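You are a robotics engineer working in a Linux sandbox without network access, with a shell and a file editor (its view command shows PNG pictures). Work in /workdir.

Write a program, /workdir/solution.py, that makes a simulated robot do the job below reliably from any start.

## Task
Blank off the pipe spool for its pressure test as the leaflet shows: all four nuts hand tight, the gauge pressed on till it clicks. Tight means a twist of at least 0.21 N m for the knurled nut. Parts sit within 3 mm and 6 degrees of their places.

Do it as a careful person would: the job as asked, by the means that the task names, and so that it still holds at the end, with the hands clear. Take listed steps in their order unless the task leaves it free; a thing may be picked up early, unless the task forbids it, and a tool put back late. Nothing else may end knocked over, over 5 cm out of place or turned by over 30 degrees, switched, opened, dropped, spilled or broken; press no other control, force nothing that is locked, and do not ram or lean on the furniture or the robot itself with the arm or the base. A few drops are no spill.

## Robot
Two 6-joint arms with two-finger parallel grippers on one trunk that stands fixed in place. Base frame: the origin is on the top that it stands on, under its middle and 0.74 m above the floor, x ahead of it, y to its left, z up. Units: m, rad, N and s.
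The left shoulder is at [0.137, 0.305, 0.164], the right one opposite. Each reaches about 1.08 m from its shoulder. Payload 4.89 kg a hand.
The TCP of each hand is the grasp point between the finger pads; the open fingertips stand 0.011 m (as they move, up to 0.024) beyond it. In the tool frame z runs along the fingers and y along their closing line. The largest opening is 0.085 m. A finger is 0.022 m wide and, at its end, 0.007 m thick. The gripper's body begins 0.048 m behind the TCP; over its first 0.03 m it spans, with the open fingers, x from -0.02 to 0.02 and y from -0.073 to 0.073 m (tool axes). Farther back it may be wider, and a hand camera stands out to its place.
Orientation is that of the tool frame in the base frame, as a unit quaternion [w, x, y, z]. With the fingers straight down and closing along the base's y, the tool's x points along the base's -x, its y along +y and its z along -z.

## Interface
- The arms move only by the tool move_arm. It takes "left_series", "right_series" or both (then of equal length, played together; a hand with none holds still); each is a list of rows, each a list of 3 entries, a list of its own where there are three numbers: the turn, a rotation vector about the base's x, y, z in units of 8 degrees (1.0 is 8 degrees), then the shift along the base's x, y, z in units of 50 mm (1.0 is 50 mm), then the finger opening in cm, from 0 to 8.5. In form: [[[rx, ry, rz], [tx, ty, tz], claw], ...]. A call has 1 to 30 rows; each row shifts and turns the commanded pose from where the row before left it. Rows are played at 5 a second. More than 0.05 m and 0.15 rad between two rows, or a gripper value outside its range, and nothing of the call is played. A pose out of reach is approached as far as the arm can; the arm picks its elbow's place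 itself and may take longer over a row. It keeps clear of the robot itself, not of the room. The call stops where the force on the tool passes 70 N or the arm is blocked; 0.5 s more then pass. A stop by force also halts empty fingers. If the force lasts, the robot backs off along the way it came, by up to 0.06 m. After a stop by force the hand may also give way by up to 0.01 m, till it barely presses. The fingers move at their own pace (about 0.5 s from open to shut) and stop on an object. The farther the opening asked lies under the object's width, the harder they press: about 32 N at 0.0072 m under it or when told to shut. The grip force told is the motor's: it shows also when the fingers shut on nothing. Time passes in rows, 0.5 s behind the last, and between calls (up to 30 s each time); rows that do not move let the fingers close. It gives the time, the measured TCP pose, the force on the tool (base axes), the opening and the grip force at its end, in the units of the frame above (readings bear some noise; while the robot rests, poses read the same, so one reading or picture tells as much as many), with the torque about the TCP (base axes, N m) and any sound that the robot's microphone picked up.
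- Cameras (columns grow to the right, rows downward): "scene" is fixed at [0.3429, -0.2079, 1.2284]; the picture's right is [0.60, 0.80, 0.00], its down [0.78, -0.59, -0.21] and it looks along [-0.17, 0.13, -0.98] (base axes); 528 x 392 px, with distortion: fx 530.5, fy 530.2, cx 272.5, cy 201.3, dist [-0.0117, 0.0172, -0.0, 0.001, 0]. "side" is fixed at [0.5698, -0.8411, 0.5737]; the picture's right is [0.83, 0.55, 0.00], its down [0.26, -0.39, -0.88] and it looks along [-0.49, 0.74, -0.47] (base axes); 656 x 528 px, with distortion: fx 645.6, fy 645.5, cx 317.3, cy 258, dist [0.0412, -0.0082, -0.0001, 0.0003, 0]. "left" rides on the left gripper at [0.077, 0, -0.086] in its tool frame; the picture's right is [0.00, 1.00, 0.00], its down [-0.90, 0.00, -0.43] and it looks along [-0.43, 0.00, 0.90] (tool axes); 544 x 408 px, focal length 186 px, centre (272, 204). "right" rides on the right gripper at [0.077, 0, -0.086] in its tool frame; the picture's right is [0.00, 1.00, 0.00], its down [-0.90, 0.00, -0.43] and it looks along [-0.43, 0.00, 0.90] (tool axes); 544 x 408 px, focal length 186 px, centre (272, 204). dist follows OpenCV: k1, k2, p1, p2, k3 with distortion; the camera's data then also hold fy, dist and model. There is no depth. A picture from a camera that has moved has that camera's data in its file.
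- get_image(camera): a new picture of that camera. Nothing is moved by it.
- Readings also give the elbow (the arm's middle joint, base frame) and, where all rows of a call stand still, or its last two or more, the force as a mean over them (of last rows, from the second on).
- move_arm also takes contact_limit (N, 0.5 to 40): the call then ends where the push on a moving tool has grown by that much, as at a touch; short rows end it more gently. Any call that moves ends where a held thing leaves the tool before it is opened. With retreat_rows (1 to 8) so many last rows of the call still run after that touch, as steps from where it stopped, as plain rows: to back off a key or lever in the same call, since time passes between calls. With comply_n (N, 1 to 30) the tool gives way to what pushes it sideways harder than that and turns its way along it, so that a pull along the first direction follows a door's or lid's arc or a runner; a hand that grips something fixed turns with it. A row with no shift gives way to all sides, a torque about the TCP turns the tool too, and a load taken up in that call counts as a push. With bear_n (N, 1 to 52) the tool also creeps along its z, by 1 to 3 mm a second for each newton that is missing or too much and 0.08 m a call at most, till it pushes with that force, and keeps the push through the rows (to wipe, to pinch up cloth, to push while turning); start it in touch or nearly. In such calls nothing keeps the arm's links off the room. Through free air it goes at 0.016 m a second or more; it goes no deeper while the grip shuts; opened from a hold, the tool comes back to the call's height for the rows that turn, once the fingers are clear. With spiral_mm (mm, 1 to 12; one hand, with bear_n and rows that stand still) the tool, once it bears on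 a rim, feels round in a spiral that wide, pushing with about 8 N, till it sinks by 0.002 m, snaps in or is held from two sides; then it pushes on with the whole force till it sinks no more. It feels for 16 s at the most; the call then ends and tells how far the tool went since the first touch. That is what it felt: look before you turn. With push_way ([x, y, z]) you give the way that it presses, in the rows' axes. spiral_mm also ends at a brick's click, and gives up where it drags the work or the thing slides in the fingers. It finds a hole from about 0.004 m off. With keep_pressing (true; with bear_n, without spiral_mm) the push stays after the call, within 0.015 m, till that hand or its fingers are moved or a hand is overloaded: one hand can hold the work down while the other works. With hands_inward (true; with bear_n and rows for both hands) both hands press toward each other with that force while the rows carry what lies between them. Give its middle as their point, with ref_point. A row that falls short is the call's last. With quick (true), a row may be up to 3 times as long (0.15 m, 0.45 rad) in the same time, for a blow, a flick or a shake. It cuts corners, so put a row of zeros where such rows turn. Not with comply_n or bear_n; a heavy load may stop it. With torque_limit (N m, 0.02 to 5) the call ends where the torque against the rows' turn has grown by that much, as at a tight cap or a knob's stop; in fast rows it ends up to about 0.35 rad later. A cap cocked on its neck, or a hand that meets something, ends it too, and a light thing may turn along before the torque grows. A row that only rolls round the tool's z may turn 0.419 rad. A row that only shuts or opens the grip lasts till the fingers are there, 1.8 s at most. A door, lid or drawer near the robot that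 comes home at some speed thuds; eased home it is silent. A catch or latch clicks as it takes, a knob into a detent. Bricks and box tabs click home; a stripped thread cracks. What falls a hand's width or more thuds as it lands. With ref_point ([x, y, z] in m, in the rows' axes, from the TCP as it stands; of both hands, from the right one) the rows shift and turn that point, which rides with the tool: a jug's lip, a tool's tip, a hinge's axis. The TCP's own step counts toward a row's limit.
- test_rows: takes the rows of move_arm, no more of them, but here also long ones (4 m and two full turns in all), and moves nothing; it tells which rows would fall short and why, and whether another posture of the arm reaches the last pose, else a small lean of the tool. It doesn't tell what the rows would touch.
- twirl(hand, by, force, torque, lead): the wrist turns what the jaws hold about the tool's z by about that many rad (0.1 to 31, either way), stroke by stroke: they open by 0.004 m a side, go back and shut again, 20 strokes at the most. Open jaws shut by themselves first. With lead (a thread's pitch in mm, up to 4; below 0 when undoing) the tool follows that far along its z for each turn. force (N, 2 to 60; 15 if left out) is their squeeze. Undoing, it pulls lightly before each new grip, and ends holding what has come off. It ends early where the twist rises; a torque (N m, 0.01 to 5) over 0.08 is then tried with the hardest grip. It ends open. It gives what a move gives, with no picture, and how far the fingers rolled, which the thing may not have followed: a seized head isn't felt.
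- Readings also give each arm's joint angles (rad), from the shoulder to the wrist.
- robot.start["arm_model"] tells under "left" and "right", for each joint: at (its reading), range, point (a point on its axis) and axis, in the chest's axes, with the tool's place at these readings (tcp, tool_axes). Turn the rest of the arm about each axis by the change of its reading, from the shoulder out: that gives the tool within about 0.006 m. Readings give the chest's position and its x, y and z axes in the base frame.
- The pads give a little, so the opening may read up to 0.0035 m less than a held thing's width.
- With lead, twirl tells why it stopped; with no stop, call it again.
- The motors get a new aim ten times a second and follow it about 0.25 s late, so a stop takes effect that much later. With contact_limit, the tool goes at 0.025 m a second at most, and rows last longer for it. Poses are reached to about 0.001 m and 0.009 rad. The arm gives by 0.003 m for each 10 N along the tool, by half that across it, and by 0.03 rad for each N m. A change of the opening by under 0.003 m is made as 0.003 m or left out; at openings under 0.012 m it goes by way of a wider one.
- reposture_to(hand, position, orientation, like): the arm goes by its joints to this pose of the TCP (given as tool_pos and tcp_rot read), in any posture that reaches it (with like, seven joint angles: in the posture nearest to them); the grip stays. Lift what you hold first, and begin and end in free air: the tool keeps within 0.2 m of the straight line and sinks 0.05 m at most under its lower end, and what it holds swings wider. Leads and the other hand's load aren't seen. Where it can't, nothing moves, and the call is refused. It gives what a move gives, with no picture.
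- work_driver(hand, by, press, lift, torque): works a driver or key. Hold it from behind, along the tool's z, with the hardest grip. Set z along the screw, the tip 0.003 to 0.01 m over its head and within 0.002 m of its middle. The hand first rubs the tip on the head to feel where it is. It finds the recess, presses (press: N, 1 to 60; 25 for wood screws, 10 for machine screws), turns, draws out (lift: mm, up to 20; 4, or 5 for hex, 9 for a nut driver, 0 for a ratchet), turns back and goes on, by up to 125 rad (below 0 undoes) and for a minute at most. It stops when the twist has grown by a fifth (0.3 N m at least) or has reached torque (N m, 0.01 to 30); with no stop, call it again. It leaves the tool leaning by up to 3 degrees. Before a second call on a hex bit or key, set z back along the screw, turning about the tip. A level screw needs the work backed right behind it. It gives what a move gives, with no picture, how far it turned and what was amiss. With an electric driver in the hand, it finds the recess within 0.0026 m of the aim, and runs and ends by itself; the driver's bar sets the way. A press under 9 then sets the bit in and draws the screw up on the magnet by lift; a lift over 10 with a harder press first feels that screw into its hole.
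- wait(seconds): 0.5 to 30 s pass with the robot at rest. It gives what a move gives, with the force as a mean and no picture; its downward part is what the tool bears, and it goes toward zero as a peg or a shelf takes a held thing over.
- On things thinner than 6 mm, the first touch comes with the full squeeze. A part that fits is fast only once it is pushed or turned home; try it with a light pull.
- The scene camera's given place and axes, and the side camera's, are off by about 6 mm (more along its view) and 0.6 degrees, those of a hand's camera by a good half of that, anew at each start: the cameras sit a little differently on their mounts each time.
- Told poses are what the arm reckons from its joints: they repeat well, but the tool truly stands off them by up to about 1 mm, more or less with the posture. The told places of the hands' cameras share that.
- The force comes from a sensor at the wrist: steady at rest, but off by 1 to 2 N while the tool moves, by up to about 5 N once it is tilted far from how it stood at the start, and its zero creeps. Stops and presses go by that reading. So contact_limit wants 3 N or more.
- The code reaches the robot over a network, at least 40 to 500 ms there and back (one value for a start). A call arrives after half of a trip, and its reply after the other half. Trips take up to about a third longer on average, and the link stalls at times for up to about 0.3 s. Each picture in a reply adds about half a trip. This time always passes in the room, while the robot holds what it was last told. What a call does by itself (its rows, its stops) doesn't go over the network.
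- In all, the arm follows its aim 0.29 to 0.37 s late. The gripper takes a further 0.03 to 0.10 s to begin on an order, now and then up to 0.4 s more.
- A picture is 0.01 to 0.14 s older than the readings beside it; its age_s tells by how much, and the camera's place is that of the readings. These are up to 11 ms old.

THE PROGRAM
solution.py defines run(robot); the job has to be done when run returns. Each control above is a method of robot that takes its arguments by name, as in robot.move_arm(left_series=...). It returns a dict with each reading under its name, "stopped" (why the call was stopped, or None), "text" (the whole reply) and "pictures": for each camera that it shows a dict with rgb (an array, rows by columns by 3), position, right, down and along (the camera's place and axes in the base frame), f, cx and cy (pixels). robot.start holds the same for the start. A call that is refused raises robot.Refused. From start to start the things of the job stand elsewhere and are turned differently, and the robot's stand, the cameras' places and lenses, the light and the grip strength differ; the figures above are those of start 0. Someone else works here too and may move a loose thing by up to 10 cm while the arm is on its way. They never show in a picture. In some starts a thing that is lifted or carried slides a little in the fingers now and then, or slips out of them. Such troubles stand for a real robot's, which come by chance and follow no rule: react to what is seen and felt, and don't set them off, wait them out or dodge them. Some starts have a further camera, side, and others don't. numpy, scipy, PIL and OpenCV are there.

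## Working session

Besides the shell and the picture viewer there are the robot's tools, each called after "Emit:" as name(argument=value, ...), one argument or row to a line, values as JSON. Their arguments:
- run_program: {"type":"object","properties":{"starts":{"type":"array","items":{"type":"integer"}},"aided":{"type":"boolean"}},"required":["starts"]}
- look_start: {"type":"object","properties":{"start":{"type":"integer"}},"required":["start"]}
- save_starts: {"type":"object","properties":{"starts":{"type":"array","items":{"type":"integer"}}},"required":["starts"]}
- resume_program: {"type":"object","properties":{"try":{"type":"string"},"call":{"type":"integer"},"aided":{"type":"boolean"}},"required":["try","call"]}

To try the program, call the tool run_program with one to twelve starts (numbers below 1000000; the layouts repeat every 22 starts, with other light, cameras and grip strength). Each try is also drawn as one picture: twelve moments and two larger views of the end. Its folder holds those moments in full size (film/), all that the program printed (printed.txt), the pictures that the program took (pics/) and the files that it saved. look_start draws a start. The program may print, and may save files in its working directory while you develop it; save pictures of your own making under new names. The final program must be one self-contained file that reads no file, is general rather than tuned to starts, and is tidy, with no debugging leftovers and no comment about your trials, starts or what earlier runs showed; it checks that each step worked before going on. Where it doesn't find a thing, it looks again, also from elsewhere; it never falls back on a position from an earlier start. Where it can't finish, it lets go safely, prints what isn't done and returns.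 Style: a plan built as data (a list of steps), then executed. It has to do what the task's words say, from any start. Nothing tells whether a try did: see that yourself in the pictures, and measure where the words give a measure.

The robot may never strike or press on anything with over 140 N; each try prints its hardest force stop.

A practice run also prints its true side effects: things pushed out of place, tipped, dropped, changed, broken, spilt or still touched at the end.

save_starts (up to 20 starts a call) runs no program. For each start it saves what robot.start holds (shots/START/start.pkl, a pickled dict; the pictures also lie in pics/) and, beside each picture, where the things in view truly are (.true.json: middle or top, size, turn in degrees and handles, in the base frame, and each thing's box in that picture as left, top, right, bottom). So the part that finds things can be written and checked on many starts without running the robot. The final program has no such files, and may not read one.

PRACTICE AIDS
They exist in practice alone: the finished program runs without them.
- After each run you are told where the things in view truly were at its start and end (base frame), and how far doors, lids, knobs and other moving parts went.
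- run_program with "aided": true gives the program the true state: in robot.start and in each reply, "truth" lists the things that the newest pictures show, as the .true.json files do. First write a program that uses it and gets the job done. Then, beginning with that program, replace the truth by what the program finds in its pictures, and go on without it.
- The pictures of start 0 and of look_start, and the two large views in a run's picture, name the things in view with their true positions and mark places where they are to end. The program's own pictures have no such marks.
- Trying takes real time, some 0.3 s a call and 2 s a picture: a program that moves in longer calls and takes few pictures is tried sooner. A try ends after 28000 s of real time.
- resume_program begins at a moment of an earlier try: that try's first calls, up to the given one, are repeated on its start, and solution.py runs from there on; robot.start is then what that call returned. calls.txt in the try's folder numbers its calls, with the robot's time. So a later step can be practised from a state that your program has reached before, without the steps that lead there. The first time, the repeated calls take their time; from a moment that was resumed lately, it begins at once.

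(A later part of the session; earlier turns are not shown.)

```bash
cd /workdir && ls && ls src runs | head -100 && cat src/a_head.py src/c_arm.py
```

```text
ba0.py
ba1.py
data.py
e.py
help0.py
kin0.py
lib0.py
montage.py
pics
runs
shots
slides.py
solution.py
src
start0
v
vis0.py
runs:
003_start1
004_start0
005_start0
005_start13
006_start13
007_start13
008_start13
009_start13
010_start13
011_start0
011_start1
012_start0
013_start0
014_start0
015_start0
016_start1
016_start10
016_start14
016_start17
016_start3
017_start11
017_start12
017_start15
017_start16
017_start19
017_start2
017_start4
017_start5
017_start6
017_start7
017_start8
017_start9
018_start22
018_start23
018_start24
018_start25
018_start27
018_start29
018_start31
018_start33
018_start35
018_start36
018_start40
018_start42

src:
a_head.py
c_arm.py
x_aided.py
x_drop.py
x_t1.py
"""Blank off a pipe spool: gasket, cover, four washers, four nuts, gauge.

Everything is found with the hand cameras.  Units: m, rad, N; base frame.
"""
from dataclasses import dataclass, field, replace

import cv2
import numpy as np
from scipy.ndimage import map_coordinates, maximum_filter
from scipy.optimize import least_squares
from scipy.spatial.transform import Rotation

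UP = np.array([0.0, 0.0, 1.0])
TAU = 2 * np.pi


class Trouble(Exception):
    """A step did not turn out as it should."""


def spin(vector):
    return Rotation.from_rotvec(vector).as_matrix()


def turn_between(first, second):
    return Rotation.from_matrix(second @ first.T).as_rotvec()


def tipping(axis):
    """The shortest turn that takes the vertical to this axis."""
    about = np.cross(UP, axis)
    size = np.linalg.norm(about)
    return about * (np.arctan2(size, axis[2]) / size if size > 1e-9 else 0.0)


def heading(angle):
    return np.array([np.cos(angle), np.sin(angle), 0.0])


def wrap(angle, period=TAU):
    return (angle + period / 2) % period - period / 2


def at_height(point, z):
    return np.array([point[0], point[1], z])


def apart(first, second):
    """Distance seen from above."""
    return float(np.hypot(first[0] - second[0], first[1] - second[1]))


# ---------------------------------------------------------------- the arms

FINGERS_DOWN = np.diag([-1.0, 1.0, -1.0])
WIDE_OPEN = 0.085
WRIST_RANGE = 2.85
LANE_X, LANE_Y = 0.17, 0.2          # over this lane the hand may turn any way
BAY_X, BAY_FLARE = (-0.05, 0.27), 0.35   # the hand keeps to this funnel where it can
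GOOD_ROOM = 0.02

# Upright obstacles: x, y, radius, top, and how far x leans for each metre of height.
TRUNK = [(0.019, 0.0, 0.022, 0.75, -0.194), (0.0, 0.0, 0.05, 0.06, 0.0), (0.0, 0.0, 0.032, 0.097, 0.0),
         (0.05, 0.0, 0.029, 0.097, 0.0), (-0.07, 0.0, 0.035, 0.11, 0.0)]
TRUNK += [(0.06, y, radius, top, 0.0) for y in (-0.42, 0.42)
          for radius, top in ((0.09, 0.06), (0.08, 0.25))]


def finger_reach(gap):
    """How far the fingertips stand beyond the TCP at this opening."""
    return np.sqrt(0.0575 ** 2 - (0.037 - (WIDE_OPEN - gap) / 2) ** 2) - 0.033


def hand_balls(gap):
    """The hand as balls in the tool frame: x, y, z, radius."""
    tip = finger_reach(gap)
    balls = [(0.082, 0.0, -0.098, 0.028), (0.05, 0.0, -0.11, 0.025)]
    balls += [(0.0, 0.0, z, 0.043) for z in (-0.10, -0.14, -0.19)]
    balls += [(0.0, 0.0, -0.25, 0.06)]
    for side in (-1, 1):
        for back, radius in ((0.004, 0.004), (0.012, 0.0045), (0.022, 0.006)):
            balls += [(x, side * (gap / 2 + radius), tip - back, radius)
                      for x in (radius - 0.011, 0.0, 0.011 - radius)]
        balls += [(0.0, side * (gap / 2 + 0.012), tip - 0.036, 0.013),
                  (0.0, side * (gap / 2 + 0.018), tip - 0.055, 0.017),
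                  (0.0, side * (gap / 4 + 0.033), -0.066, 0.02)]
    return np.array(balls)


@dataclass
class Pose:
    """A pose of the TCP; the yaw is not wrapped, so it also tells the wrist's winding."""
    pos: np.ndarray
    yaw: float
    lean: np.ndarray = field(default_factory=lambda: np.zeros(3))

    @property
    def rot(self):
        return spin(self.lean) @ spin(UP * self.yaw) @ FINGERS_DOWN

    def shifted(self, by):
        return replace(self, pos=self.pos + by)

    def at(self, z):
        return replace(self, pos=at_height(self.pos, z))

    def steps_to(self, goal, stride=0.045, swing=0.135):
        turn = np.hypot(goal.yaw - self.yaw, np.linalg.norm(goal.lean - self.lean))
        count = int(np.ceil(max(np.linalg.norm(goal.pos - self.pos) / stride, turn / swing, 1e-6)))
        return [Pose(self.pos + (goal.pos - self.pos) * t, self.yaw + (goal.yaw - self.yaw) * t,
                     self.lean + (goal.lean - self.lean) * t)
                for t in np.arange(1, count + 1) / count]


def room(poses, gap, posts=()):
    """The least distance between the hand and an obstacle over these poses."""
    balls = hand_balls(gap)
    points = np.concatenate([pose.pos + balls[:, :3] @ pose.rot.T for pose in poses])
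    sizes = np.tile(balls[:, 3], len(poses))
    x, y, z = points.T[:, :, None]
    px, py, radius, top, lean = np.array(TRUNK + list(posts)).T
    beside, above = np.hypot(x - px - lean * z, y - py) - radius, z - top
    distance = np.where((beside > 0) & (above > 0), np.hypot(beside, above), np.maximum(beside, above))
    hard = (distance.min(axis=1) - sizes).min()
    inside = np.minimum(x - BAY_X[0], BAY_X[1] - x)[:, 0] + BAY_FLARE * points[:, 2] - sizes
    soft = inside.min()
    return min(hard, max(soft + 0.01, 0.008 + 0.05 * soft))


class Arm:
    """One arm: its readings and its moves."""

    JOINTS = [0, 1, 3, 4, 5, 6]

    def __init__(self, robot, side):
        self.robot, self.side = robot, side
        model = robot.start["arm_model"][side]
        chest = np.array(robot.start["chest position"])
        self.zero = np.array(model["at"])[self.JOINTS]
        self.pivots = np.array(model["point"])[self.JOINTS] + chest
        axes = np.array(model["axis"])[self.JOINTS]
        self.axes = axes / np.linalg.norm(axes, axis=1)[:, None]
        self.tool = np.array(model["tcp"]) + chest, np.array(model["tool_axes"]).T
        self.sense = np.sign(self.axes[0, 2])
        self.lens = np.zeros(6)
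        self.claw = WIDE_OPEN
        self.parked = False
        self.read(robot.start)
        self.aim = self.pose

    def read(self, reply):
        def get(name):
            return np.array(reply[f"{self.side}_{name}"], float)

        self.text = reply["text"]
        self.joints = get("joint angles")[self.JOINTS]
        self.force, self.torque = get("ft_force"), get("ft_torque")
        self.gap = float(get("finger_gap"))
        rot = Rotation.from_quat(np.roll(get("tcp_rot"), -1)).as_matrix()
        self.pose = self.as_pose(get("tool_pos"), rot, self.joints)

    def as_pose(self, pos, rot, joints):
        lean = tipping(-rot[:, 2])
        level = spin(-lean) @ rot @ FINGERS_DOWN
        wound = self.sense * (joints[0] - joints[5])
        return Pose(pos, wound + wrap(np.arctan2(level[1, 0], level[0, 0]) - wound), lean)

    def pose_at(self, joints):
        rot, shift = np.eye(3), np.zeros(3)
        for pivot, axis, change in zip(self.pivots, self.axes, joints - self.zero):
            step = spin(axis * change)
            shift, rot = shift + rot @ (pivot - step @ pivot), rot @ step
        return self.as_pose(rot @ self.tool[0] + shift, rot @ self.tool[1], joints)

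    def yaws(self, pos, margin=0.0):
        """The least and the greatest yaw that the wrist allows over this place."""
        way = pos[:2] - self.pivots[0, :2]
        middle = np.arctan2(way[1], way[0]) - self.sense * np.arcsin(min(1, 0.134 / np.hypot(*way)))
        return middle - WRIST_RANGE + margin, middle + WRIST_RANGE - margin

    def rows(self, poses, claws):
        rows, last = [], self.aim
        for pose, claw in zip(poses, claws):
            rows.append([(turn_between(last.rot, pose.rot) / np.radians(8)).tolist(),
                         ((pose.pos - last.pos) / 0.05).tolist(), round(100 * float(claw), 3)])
            last = pose
        return rows

    def path(self, goals, stride=0.045, swing=0.135):
        return [pose for a, b in zip([self.aim, *goals], goals) for pose in a.steps_to(b, stride, swing)]

    def reaches(self, goals):
        poses = self.path(goals, 0.2, 0.9)[:30]
        reply = self.robot.test_rows(**{self.side + "_series": self.rows(poses, [self.claw] * len(poses))})
        return "fall short" not in reply["text"]

    def play(self, poses, claws=None, **guards):
        """Go through the poses; tell why the arm stopped early, if it did."""
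        claws = [self.claw] * len(poses) if claws is None else claws
        for first in range(0, len(poses), 30):
            part = slice(first, first + 30)
            reply = self.robot.move_arm(**{self.side + "_series": self.rows(poses[part], claws[part])},
                                        **guards)
            self.read(reply)
            start, self.aim, self.claw = self.aim, poses[part][-1], claws[part][-1]
            if reply["stopped"]:
                self.aim = self.stopped_at(start, self.aim)
                return reply["stopped"]
        return None

    def stopped_at(self, start, goal):
        """Where the aim is left when a straight move is cut short."""
        way = goal.pos - start.pos
        share = np.clip((self.pose.pos - start.pos) @ way / max(way @ way, 1e-12), 0, 1)
        pos = start.pos + share * way
        if np.linalg.norm(pos - self.pose.pos) > 0.003:
            return self.pose
        still = abs(goal.yaw - start.yaw) < 1e-6
        return Pose(pos, goal.yaw if still else self.pose.yaw, start.lean + share * (goal.lean - start.lean))

    def move(self, *goals, claw=None, stride=0.045):
        """Go through free air by straight legs."""
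        poses = self.path(goals, stride)
        stop = self.play(poses, None if claw is None else [claw] * len(poses))
        miss, twist = self.pose.pos - self.aim.pos, self.pose.yaw - self.aim.yaw
        tilt = self.pose.lean - self.aim.lean
        self.aim = Pose(self.aim.pos + miss - 0.7 * np.clip(miss, -0.0007, 0.0007),
                        self.aim.yaw + twist - 0.8 * np.clip(twist, -0.008, 0.008),
                        self.aim.lean + tilt - 0.8 * np.clip(tilt, -0.008, 0.008))
        if stop or np.linalg.norm(miss) > 0.012:
            raise Trouble(f"the {self.side} arm was held up: {stop or 'it fell short'}")

    def settle(self, goal):
        """Take out most of what is left between the measured pose and the goal."""
        for _ in range(2):
            miss = at_height(goal.pos - self.pose.pos, 0.0)
            if np.linalg.norm(miss) > 0.0007:
                self.move(self.aim.shifted(0.5 * miss))

    def feel(self, by, limit, stride=0.005):
        """Shift the hand until it touches something; tell whether it did."""
        return bool(self.play(self.aim.steps_to(self.aim.shifted(by), stride), contact_limit=limit))

    def grip(self, claw):
        self.play([self.aim], [claw])

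    def route(self, goal, height, posts=(), gap=WIDE_OPEN):
        """Up, across at this height or more (straight or by the lane) and down; None if none is free."""
        def on_lane(pose):
            return replace(pose, pos=np.array([LANE_X, np.clip(pose.pos[1], -LANE_Y, LANE_Y), pose.pos[2]]))

        def worth(legs):
            poses = [pose for a, b in zip(legs[:-2], legs[1:-1]) for pose in a.steps_to(b, 0.02)]
            if not all(low - 0.1 < pose.yaw < high + 0.1
                       for pose in poses for low, high in [self.yaws(pose.pos)]):
                return -1.0
            return min(room(poses, gap, posts), GOOD_ROOM) - 1e-4 * len(self.path(legs))

        routes = []
        for level in (height, height + 0.1):
            first, last = self.aim.at(max(level, self.aim.pos[2])), goal.at(max(level, goal.pos[2]))
            routes += [[first, last, goal], [first, on_lane(first), on_lane(last), last, goal]]
        rated = sorted(((worth(legs), legs) for legs in routes), key=lambda pair: -pair[0])
        return next((legs for value, legs in rated if value > -0.005 and self.reaches(legs)), None)

    def travel(self, goal, height, posts=(), claw=None, stride=0.045):
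        legs = self.route(goal, height, posts, max(self.gap, claw or 0.0))
        if legs is None:
            raise Trouble(f"the {self.side} arm finds no free way")
        if legs[0].pos[2] > self.aim.pos[2] + 0.01 and claw is not None and claw > self.claw:
            self.move(legs[0], stride=stride)
        self.move(*legs, claw=claw, stride=stride)

    def swing(self, *postures):
        """Go by the joints through upright postures (base, shoulder, elbow, roll)."""
        poses, joints = [self.aim], self.joints
        for base, shoulder, elbow, roll in postures:
            goal = np.array([base, shoulder, elbow, shoulder + elbow, np.pi / 2, roll])
            count = int(np.abs(goal - joints).max() / 0.055) + 1
            for t in np.arange(1, count + 1) / count:
                poses += poses[-1].steps_to(self.pose_at(joints + (goal - joints) * t), 0.049)
            joints = goal
        stop = self.play(poses[1:])
        if stop:
            raise Trouble(f"the {self.side} arm was held up: {stop}")

    def park(self):
        """Swing out, high up, so that the shoulder leaves the bench to the other arm."""
        if not self.parked:
            self.move(self.aim.at(max(self.aim.pos[2], 0.3)))
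            self.swing((min(self.joints[0], 0.9), 0.0, 0.8, self.joints[5]), (-2.4, 0.0, 0.7, 0.0))
            self.parked = True

    def unpark(self):
        if self.parked:
            self.parked = False
            self.swing((0.0, 0.0, 0.8, 0.0), (0.8, 0.0, 1.2, 0.8))
```

```bash
cd /workdir && cat src/x_aided.py && cat src/x_drop.py && cat data.py
```

```text
import pickle, time
LOG=[]
class A:
    def __init__(s,robot):
        s.r=robot; s.arms={h:Arm(robot,h) for h in ('left','right')}; s.T=robot.start['truth']; s.known={}; s.lines=[]; s.t0=time.time()
        s.upd()
    def upd(s):
        for t in s.T:
            L=s.known.setdefault(t['name'],[])
            c=np.array(t['centre'])
            L[:]=[u for u in L if np.linalg.norm(np.array(u['centre'])-c)>0.02 and ('nut' in t['name'] or 'washer' in t['name'])]+[t]
    def look(s,tag):
        a=s.a; r=s.r.get_image(camera=a.side); p=r['pictures'][a.side]; s.T=r['truth']
        LOG.append(dict(tag=tag,side=a.side,cam={k:v for k,v in p.items() if k!='rgb'},sum=int(p['rgb'].astype(int).sum()),pos=a.pose.pos,rot=a.pose.rot,gap=a.gap,truth=s.T,force=a.force))
        pickle.dump(LOG,open('log.pkl','wb'))
    def th(s,n): return [t for t in s.T if n in t['name']]
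    def near(s,n,p):
        L=s.th(n)
        return min(L,key=lambda t:np.linalg.norm(np.array(t['centre'])-p)) if L else None
    def use(s,h):
        for k,a in s.arms.items():
            if k!=h: a.park()
        s.a=s.arms[h]; s.a.unpark(); s.say('use',h)
    def say(s,*x):
        l=' '.join(map(str,['%.0f'%(time.time()-s.t0),*[np.round(v,4) if isinstance(v,(float,np.ndarray)) else v for v in x]])); s.lines.append(l); open('say.txt','a').write(l+'\n')
    def posts(s,skip=None):
        P=[(*s.sp[:2],0.066,0.097,0),(*s.sp[:2],0.056,0.135,0),(*s.sp[:2],0.1,0.012,0)] if skip is not False else []
        for t in s.T:
            c=np.array(t['centre'])
            if (skip is not None and skip is not False and apart(c,skip)<0.012) or c[2]>0.075: continue
            n=t['name']
            if 'gauge' in n: P+=[(c[0],c[1]+d,0.018,0.111,0) for d in (-.016,0,.016)]
            elif 'nut' in n: P.append((*c[:2],0.015,0.032,0))
            elif 'washer' in n: P.append((*c[:2],0.015,0.024,0))
            elif 'cover' in n: P+=[(*c[:2],0.065,0.012,0),(*c[:2],0.012,0.046,0)]
        return P
    def calib(s,tag):
        a=s.a; lo,hi=a.yaws(s.sp,0.15)
        ys=np.linspace(lo,hi,5)
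        if abs(a.aim.yaw-lo)>abs(a.aim.yaw-hi): ys=ys[::-1]
        for k,y in enumerate(ys):
            C=[Pose(at_height(s.sp,z)-heading(y)*b,y) for z in ((0.17,0.2,0.24) if k%2==0 else (0.23,0.26)) for b in (0.01,-0.01,-0.03)]
            C.sort(key=lambda p:-min(room([p],0.085,s.posts()),GOOD_ROOM)); P=next(p for p in C if a.route(p,0.17))
            a.travel(P,0.17,claw=0.085); s.say('cal',y,room([P],0.085,s.posts()),a.pose.pos-P.pos); s.look(tag+str(k))
    def fetch(s,n,c,z,op,cl,H,tag,yawsf=None,off=0.0):
        a=s.a
        for attempt in range(3):
            lo,hi=a.yaws(c,0.1)
            def mk(t):
                c=np.array(t['centre']); ys=np.arange(lo,hi,0.13) if yawsf is None else [y+k*TAU for y in yawsf(t) for k in (-2,-1,0,1,2) if lo<y+k*TAU<hi]
                C=[Pose(at_height(c,z(t))+sg*off*heading(y+np.pi/2),y) for y in ys for sg in ((1,-1) if off else (1,))]
                C.sort(key=lambda p:-(min(room([p,p.shifted(UP*.04),p.shifted(UP*.08)],op,s.posts(c)),GOOD_ROOM)-0.001*abs(p.yaw-a.aim.yaw)))
                for P in C[:12]:
                    if a.route(P,0.17,(),op): return P
                    s.say('no reach',P.pos,P.yaw)
                raise Trouble('no reach')
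            t=s.near(n,c); P=mk(t); c=np.array(t['centre'])
            Q=next(q for q in [Pose(at_height(c+0.05*heading(P.yaw+d),0.19),P.yaw) for d in sorted((1.57,-1.57,2.3,-2.3),key=lambda d:apart(c+0.05*heading(P.yaw+d),(LANE_X,0)))]+[P.at(0.19)] if a.route(q,0.17))
            a.travel(Q,0.17,claw=op); s.look(tag+'_app')
            hz=max(P.pos[2]+0.06,0.0 if 'gauge' not in n else 0.15)
            a.travel(P.at(hz),0.17); s.look(tag+'_hov')
            t=s.near(n,c)
            if t is None or apart(t['centre'],c)>0.003:
                s.say('MOVED',tag,c,t and t['centre']); a.move(a.aim.at(0.22)); s.look(tag+'_re'); c=np.array(s.near(n,c)['centre']); continue
            a.move(P.shifted(UP*0.03))
            hit=a.feel(-UP*0.03,6)
            a.grip(cl); s.say('grip',tag,c,t['tilt'],'yaw',P.yaw,'room',room([P],op,s.posts(c)),'hit',hit,'gap',a.gap,a.force,a.pose.pos-P.pos)
            s.look(tag+'_grip'); s.rel(n,tag); s.say('heard',[l for l in a.text.split('\n') if 'heard' in l])
            try: a.move(a.aim.at(H),stride=0.03)
            except Trouble as e: s.say('LIFT',str(e),a.text[:150],a.text[-300:])
            s.look(tag+'_lift'); r=s.rel(n,tag)
            if r is not None and np.linalg.norm(r)<0.06: return t
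            s.say('LOST',tag,[(t['centre'],t['tilt']) for t in s.th(n)]); a.move(a.aim.at(0.22),claw=op); s.look(tag+'_re'); c=np.array(s.near(n,c)['centre'])
        raise Trouble('fetch')
    def rel(s,n,tag):
        a=s.a; t=s.near(n,a.pose.pos)
        if t is None: s.say('unseen',tag); return None
        r=a.pose.rot.T@(np.array(t['centre'])-a.pose.pos); s.say('  rel',tag,np.round(r*1000,1),t['tilt'],t['yaw'],a.gap); return r
    def place(s,n,goal,H,zabove,zend,lim,rel_claw,tag,yaws=None,half=0.0):
        a=s.a; lo,hi=a.yaws(goal,0.1)
        r=s.rel(n,tag)
        if r is None: return False
        ys=np.arange(lo,hi,0.13) if yaws is None else [y+k*TAU for y in yaws for k in (-2,-1,0,1,2) if lo<y+k*TAU<hi]
        def mk(y,r):
            R=Pose(goal,y).rot; return Pose(at_height(goal-R@r,zend),y)
        C=sorted((mk(y,r) for y in ys),key=lambda p:-(min(room([p,p.shifted(UP*.04)],rel_claw),GOOD_ROOM)-0.001*abs(p.yaw-a.aim.yaw)))
        for P in C:
            if a.route(P,H,(),rel_claw): break
            s.say('no reach',P.pos,P.yaw)
        try: a.travel(P.at(H),H,stride=0.03)
        except Trouble as e: s.say('CARRY',str(e),a.text[:150],a.text[-300:])
        s.look(tag+'_pre'); r2=s.rel(n,tag)
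        if r2 is None or np.linalg.norm(r2)>0.06:
            s.say('LOST2',tag,[(t['centre'],t['tilt']) for t in s.th(n)]); a.move(a.aim.at(0.25),claw=0.085); s.look(tag+'_lost'); s.say([(t['centre'],t['tilt']) for t in s.th(n)]); return False
        P=mk(P.yaw,r2)
        a.move(P.at(zabove)); e0=a.pose.pos-P.at(zabove).pos; a.settle(P.at(zabove)); s.say('settle',np.round(e0*1000,1),np.round((a.pose.pos-P.at(zabove).pos)*1000,1),'lean',a.pose.lean)
        s.look(tag+'_near'); f0=a.force
        hit=a.feel(UP*(zend-0.004-zabove),lim)
        s.say('touch',tag,hit,a.pose.pos[2],'exp',zend,np.round((a.pose.pos-P.pos)*1000,1),a.force-f0,'room',room([P],rel_claw),[l for l in a.text.split('\n') if 'heard' in l])
        for k in range(3):
            if a.pose.pos[2]<zend+0.006: break
            s.look(tag+'_stuck'); r2=s.rel(n,tag); a.move(a.aim.shifted(UP*0.004)); P=mk(P.yaw,r2); a.move(P.at(a.aim.pos[2]))
            a.feel(UP*(zend-0.004-a.aim.pos[2]),lim); s.say('touch2',a.pose.pos[2],np.round((a.pose.pos-P.pos)*1000,1))
        if 'gauge' in n and a.pose.pos[2]<0.2:
            for k in range(8):
                a.play([a.aim.shifted(-UP*0.002)]*2)
                h=[l for l in a.text.split('\n') if 'heard' in l]
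                s.say('push',a.pose.pos[2],a.force-f0,h)
                if h or a.force[2]-f0[2]>35: break
            a.move(replace(a.aim,pos=at_height(a.aim.pos,a.pose.pos[2])))
        s.look(tag+'_down')
        a.grip(rel_claw); a.move(a.aim.at(H+0.01)); s.look(tag+'_done'); t=s.near(n,goal); s.say('placed',tag,t and (np.round((np.array(t['centre'])-goal)*1000,1),t['tilt'],t['yaw']))
        return True

def run(robot):
    s=A(robot)
    try: go(s)
    except Exception as e:
        import traceback; s.say(traceback.format_exc()); print('FAIL',repr(e)[:100])
    finally:
        for l in s.lines[-0:]:
            if any(w in l for w in ('MOVED','LOST','LIFT','CARRY','xx')): print(l[:160])
def go(s):
    far=max(s.arms,key=lambda h:abs(s.arms[h].pose.pos[1])); near=[h for h in s.arms if h!=far][0]
    for h,a in s.arms.items(): a.move(a.aim.at(0.42))
    s.arms[near].park(); s.a=a=s.arms[far]; a.swing((0.0,0.0,1.0,0.0),(0.8,0,1.2,0.8))
    s.say('start',a.pose.pos)
    a.move(Pose(np.array([0.17,0,0.33]),0.0)); s.look('over0'); s.upd()
    B=far=='right'
    g=np.array(s.known['pressure gauge'][0]['centre'])
    s.sp=at_height(g+(np.array([-0.049,0.23,0]) if B else np.array([0.049,-0.23,0])),0)
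    s.sp=min((np.array(p) for p in ((.15,.08,0),(.15,-.08,0),(.1,-.08,0))),key=lambda p:apart(p,s.sp))
    s.calib('cal')
    sg=1 if B else -1
    a.travel(Pose(np.array([0.17,sg*0.16,0.26]),0.0),0.2); s.look('side0')
    t=s.th('gasket')[0]
    for _ in range(2):
        s.fetch('gasket',np.array(t['centre']),lambda t:t['centre'][2]+0.020,0.034,0.015,0.17,'gasket',lambda t:[k*np.pi/2+d for k in range(4) for d in (0,-.2,.2)],0.0335)
        yaws=[k*np.pi/2 for k in range(4)]
        if s.place('gasket',s.sp+UP*0.083,0.17,0.142,0.1048,4,0.030,'gasket',yaws): break
        t=s.th('gasket')[0]
    a.travel(Pose(np.array([0.17,sg*0.16,0.26]),a.aim.yaw),0.2,claw=0.05); s.look('side1')
    for _ in range(2):
        t=s.th('cover')[0]
        t=s.fetch('cover',np.array(t['centre']),lambda t:0.038,0.05,0.0,0.17,'cover',lambda t:[np.radians(t['yaw'])+k*np.pi/2 for k in range(4)])
        if s.place('cover',s.sp+UP*0.107,0.17,0.158,0.1223,8,0.045,'cover',yaws): break
    s.use(near); a=s.a
    a.move(Pose(np.array([0.17,0,0.33]),0.0)); s.look('over1')
    s.calib('calb')
    studs=[s.sp+0.035355*np.array([*k,0]) for k in ((1,1),(-1,-1),(1,-1),(-1,1))]
    def survey(tag):
        a.travel(Pose(np.array([0.17,-sg*0.17,0.24]),a.aim.yaw),0.2,claw=0.085); s.look(tag)
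    for y in (-0.09,-0.17,-0.25):
        a.travel(Pose(np.array([0.16,sg*y,0.22]),0.0),0.2,claw=0.085); s.look('board')
    for n in ('washer','nut'):
        for k,st in enumerate(studs):
            for _ in range(2):
                survey('%s%d_sur'%(n,k))
                L=[t for t in s.th(n) if t['centre'][2]<0.06]; t=min(L,key=lambda t:apart(t['centre'],s.sp))
                if n=='washer':
                    t=s.fetch(n,np.array(t['centre']),lambda t:max(t['centre'][2]+0.0195,0.0335),0.042,0.022,0.17,n+str(k),(lambda t:[0,np.pi,-.2,.2]) if t['centre'][2]<0.019 else None)
                    if s.place(n,st+UP*0.099,0.17,0.146,0.1197,4,0.038,n+str(k)): break
                else:
                    s.fetch(n,np.array(t['centre']),lambda t:0.040,0.042,0.022,0.17,n+str(k))
                    if s.place(n,st+UP*0.123,0.17,0.152,0.144,4,0.038,n+str(k)): break
    survey('gauge_sur'); t=s.th('gauge')[0]
    t=s.fetch('gauge',np.array(t['centre']),lambda t:0.085,0.085,0.0,0.225,'gauge',lambda t:[np.radians(t['yaw'])-np.pi/2,np.radians(t['yaw'])+np.pi/2])
    s.say(t)
    s.place('gauge',s.sp+UP*0.166,0.225,0.212,0.1928,9,0.085,'gauge',[a.aim.yaw])
    a.move(a.aim.at(0.3)); s.look('end')
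def go(s):
    rng=np.random.default_rng(int(abs(s.arms['left'].pose.pos.sum())*1e5))
    far=max(s.arms,key=lambda h:abs(s.arms[h].pose.pos[1])); near=[h for h in s.arms if h!=far][0]
    for h,a in s.arms.items(): a.move(a.aim.at(0.42))
    s.arms[near].park(); s.a=a=s.arms[far]; a.swing((0.0,0.0,1.0,0.0),(0.8,0,1.2,0.8))
    a.move(Pose(np.array([0.17,0,0.33]),0.0)); s.look('over0'); s.upd()
    B=far=='right'; sg=1 if B else -1
    g=np.array(s.known['pressure gauge'][0]['centre'])
    s.sp=at_height(g+(np.array([-0.049,0.23,0]) if B else np.array([0.049,-0.23,0])),0)
    s.sp=min((np.array(p) for p in ((.15,.08,0),(.15,-.08,0),(.1,-.08,0))),key=lambda p:apart(p,s.sp))
    s.calib('cal')
    def drop(n,t,z,op,cl,tag,yf=None,off=0.0):
        a=s.a; c=np.array(t['centre']); lo,hi=a.yaws(c,0.1)
        ys=np.arange(lo,hi,0.13) if yf is None else [y+k*TAU for y in yf for k in (-2,-1,0,1,2) if lo<y+k*TAU<hi]
        C=[Pose(at_height(c,z)+q*off*heading(y+np.pi/2),y) for y in ys for q in ((1,-1) if off else (1,))]
        C.sort(key=lambda p:-(min(room([p,p.shifted(UP*.04),p.shifted(UP*.08)],op,s.posts(c)),GOOD_ROOM)-0.001*abs(p.yaw-a.aim.yaw)))
        P=next(p for p in C if a.route(p,0.2,(),op))
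        a.travel(P.shifted(UP*(0.06 if 'gauge' in n else 0.03)),0.2,claw=op); a.feel(P.pos-a.aim.pos,6); a.grip(cl)
        a.move(a.aim.shifted(UP*0.03))
        lean=P.rot[:,1]*rng.uniform(-.25,.25)
        G=Pose(P.pos+UP*rng.uniform(0.05,0.1)+np.array([0,-np.sign(c[1])*0.02,0]),P.yaw,lean)
        a.move(G); a.play([G.shifted(UP*0.02),G.shifted(UP*0.04)],[op,op]); a.play([a.aim]*4)
        old=[u['centre'] for u in s.th(n) if u is not t]
        a.travel(Pose(np.array([0.17,np.sign(c[1])*0.17,0.26]),P.yaw if rng.random()<0.5 else 0.0),0.24,claw=0.085); s.look(tag+'_sur')
        new=[u for u in s.th(n) if all(apart(u['centre'],o)>0.003 for o in old)]
        if not new: s.say('gone',tag); return
        u=new[0]; e=np.array(u['centre']); s.say('dropped',tag,c,'->',e,'tilt',u['tilt'],u['yaw'],'moved',round(apart(c,e),3))
        lo,hi=a.yaws(e,0.2)
        for k,zz in enumerate((0.19,0.12 if 'gauge' not in n else 0.17)):
            C=[Pose(at_height(e+(0.05*heading(y+1.57) if k==0 else 0),zz),y) for y in np.arange(lo,hi,0.3)]
            C.sort(key=lambda p:-(min(room([p],0.06,s.posts()),GOOD_ROOM)-0.001*abs(p.yaw-a.aim.yaw)))
            Q=next((p for p in C[:6] if a.route(p,0.19)),None)
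            if Q: a.travel(Q,0.19,claw=0.06); s.look(tag+('_app','_hov')[k])
    def survey(y):
        s.a.travel(Pose(np.array([0.17,y,0.26]),s.a.aim.yaw),0.24,claw=0.085); s.look('sur')
    def safe(f,*x):
        try: f(*x)
        except (Trouble,StopIteration) as e: s.say('skip',repr(e))
    survey(sg*0.16); safe(drop,'gasket',s.th('gasket')[0],0.038,0.034,0.015,'gasket',[k*np.pi/2+d for k in range(4) for d in (0,-.2,.2)],0.0335)
    survey(sg*0.16); safe(drop,'cover',s.th('cover')[0],0.038,0.05,0.0,'cover')
    s.use(near); s.a.move(Pose(np.array([0.17,0,0.33]),0.0)); s.look('over1'); s.calib('calb')
    survey(-sg*0.17); W=[t['centre'] for t in s.th('washer') if t['centre'][2]>0.019]; N=[t['centre'] for t in s.th('nut')]
    for n,L in (('washer',W[:3]),('nut',N)):
        for k,c in enumerate(L):
            survey(-sg*0.17); t=s.near(n,c)
            if apart(t['centre'],c)<0.004: safe(drop,n,t,0.040,0.042,0.022,n+str(k))
    survey(-sg*0.17); t=s.th('gauge')[0]
    if t['tilt']<3: safe(drop,'gauge',t,0.085,0.085,0.0,'gauge',[np.radians(t['yaw'])+d for d in (-np.pi/2,np.pi/2)])
import pickle, glob, cv2, numpy as np
def load(run):
    L=pickle.load(open(f'/workdir/runs/{run}/log.pkl','rb'))
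    fs=sorted(f for f in glob.glob(f'/workdir/runs/{run}/pics/*.png') if not f.split('/')[-1].startswith('000_'))
    fs.sort(key=lambda f:int(f.split('/')[-1].split('_')[0]))
    for l,f in zip(L,fs):
        l['file']=f; l['cam']['rgb']=cv2.imread(f)[:,:,::-1].copy()
        assert int(l['cam']['rgb'].astype(int).sum())==l['sum'],(f,l['tag'])
    return L
def show(L,tags,out='v/a.png',cols=4,crop=None,z=1):
    from montage import montage
    S=[l for l in L if any(t in l['tag'] for t in tags)]
    ims=[l['cam']['rgb'][:,:,::-1] for l in S]
    if crop: ims=[i[crop[0]:crop[1],crop[2]:crop[3]] for i in ims]
    if z!=1: ims=[cv2.resize(i,None,fx=z,fy=z,interpolation=cv2.INTER_CUBIC) for i in ims]
    cv2.imwrite(out,montage(ims,cols,[l['tag'] for l in S]))
def callof(run,tag):
    L=pickle.load(open(f'/workdir/runs/{run}/log.pkl','rb'))
    C=[int(l.split()[0]) for l in open(f'/workdir/runs/{run}/calls.txt') if 'get_image' in l]
    return [c for l,c in zip(L,C) if l['tag']==tag]
RUNS=['014_start0']+['016_start%d'%s for s in (1,3,10,14,17)]+['017_start%d'%s for s in (2,4,5,6,7,8,9,11,12,15,16,19)]
def one(run,tags):
    L=pickle.load(open(f'/workdir/runs/{run}/log.pkl','rb'))
    fs=[f for f in glob.glob(f'/workdir/runs/{run}/pics/*.png') if not f.split('/')[-1].startswith('000_')]
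    fs.sort(key=lambda f:int(f.split('/')[-1].split('_')[0]))
    out=[]
    for l,f in zip(L,fs):
        if tags(l['tag']) if callable(tags) else l['tag'] in tags:
            l['cam']['rgb']=cv2.imread(f)[:,:,::-1].copy(); l['run']=run
            assert int(l['cam']['rgb'].astype(int).sum())==l['sum'],(f,l['tag'])
            out.append(l)
    return out
def grid(S,cols,crop=None,z=1,out='v/a.png'):
    from montage import montage
    ims=[l['cam']['rgb'][:,:,::-1] for l in S]
    if crop: ims=[i[crop[0]:crop[1],crop[2]:crop[3]] for i in ims]
    if z!=1: ims=[cv2.resize(i,None,fx=z,fy=z,interpolation=cv2.INTER_CUBIC) for i in ims]
    cv2.imwrite(out,montage(ims,cols,[l['run'].split('start')[1]+' '+l['tag'] for l in S]))
```

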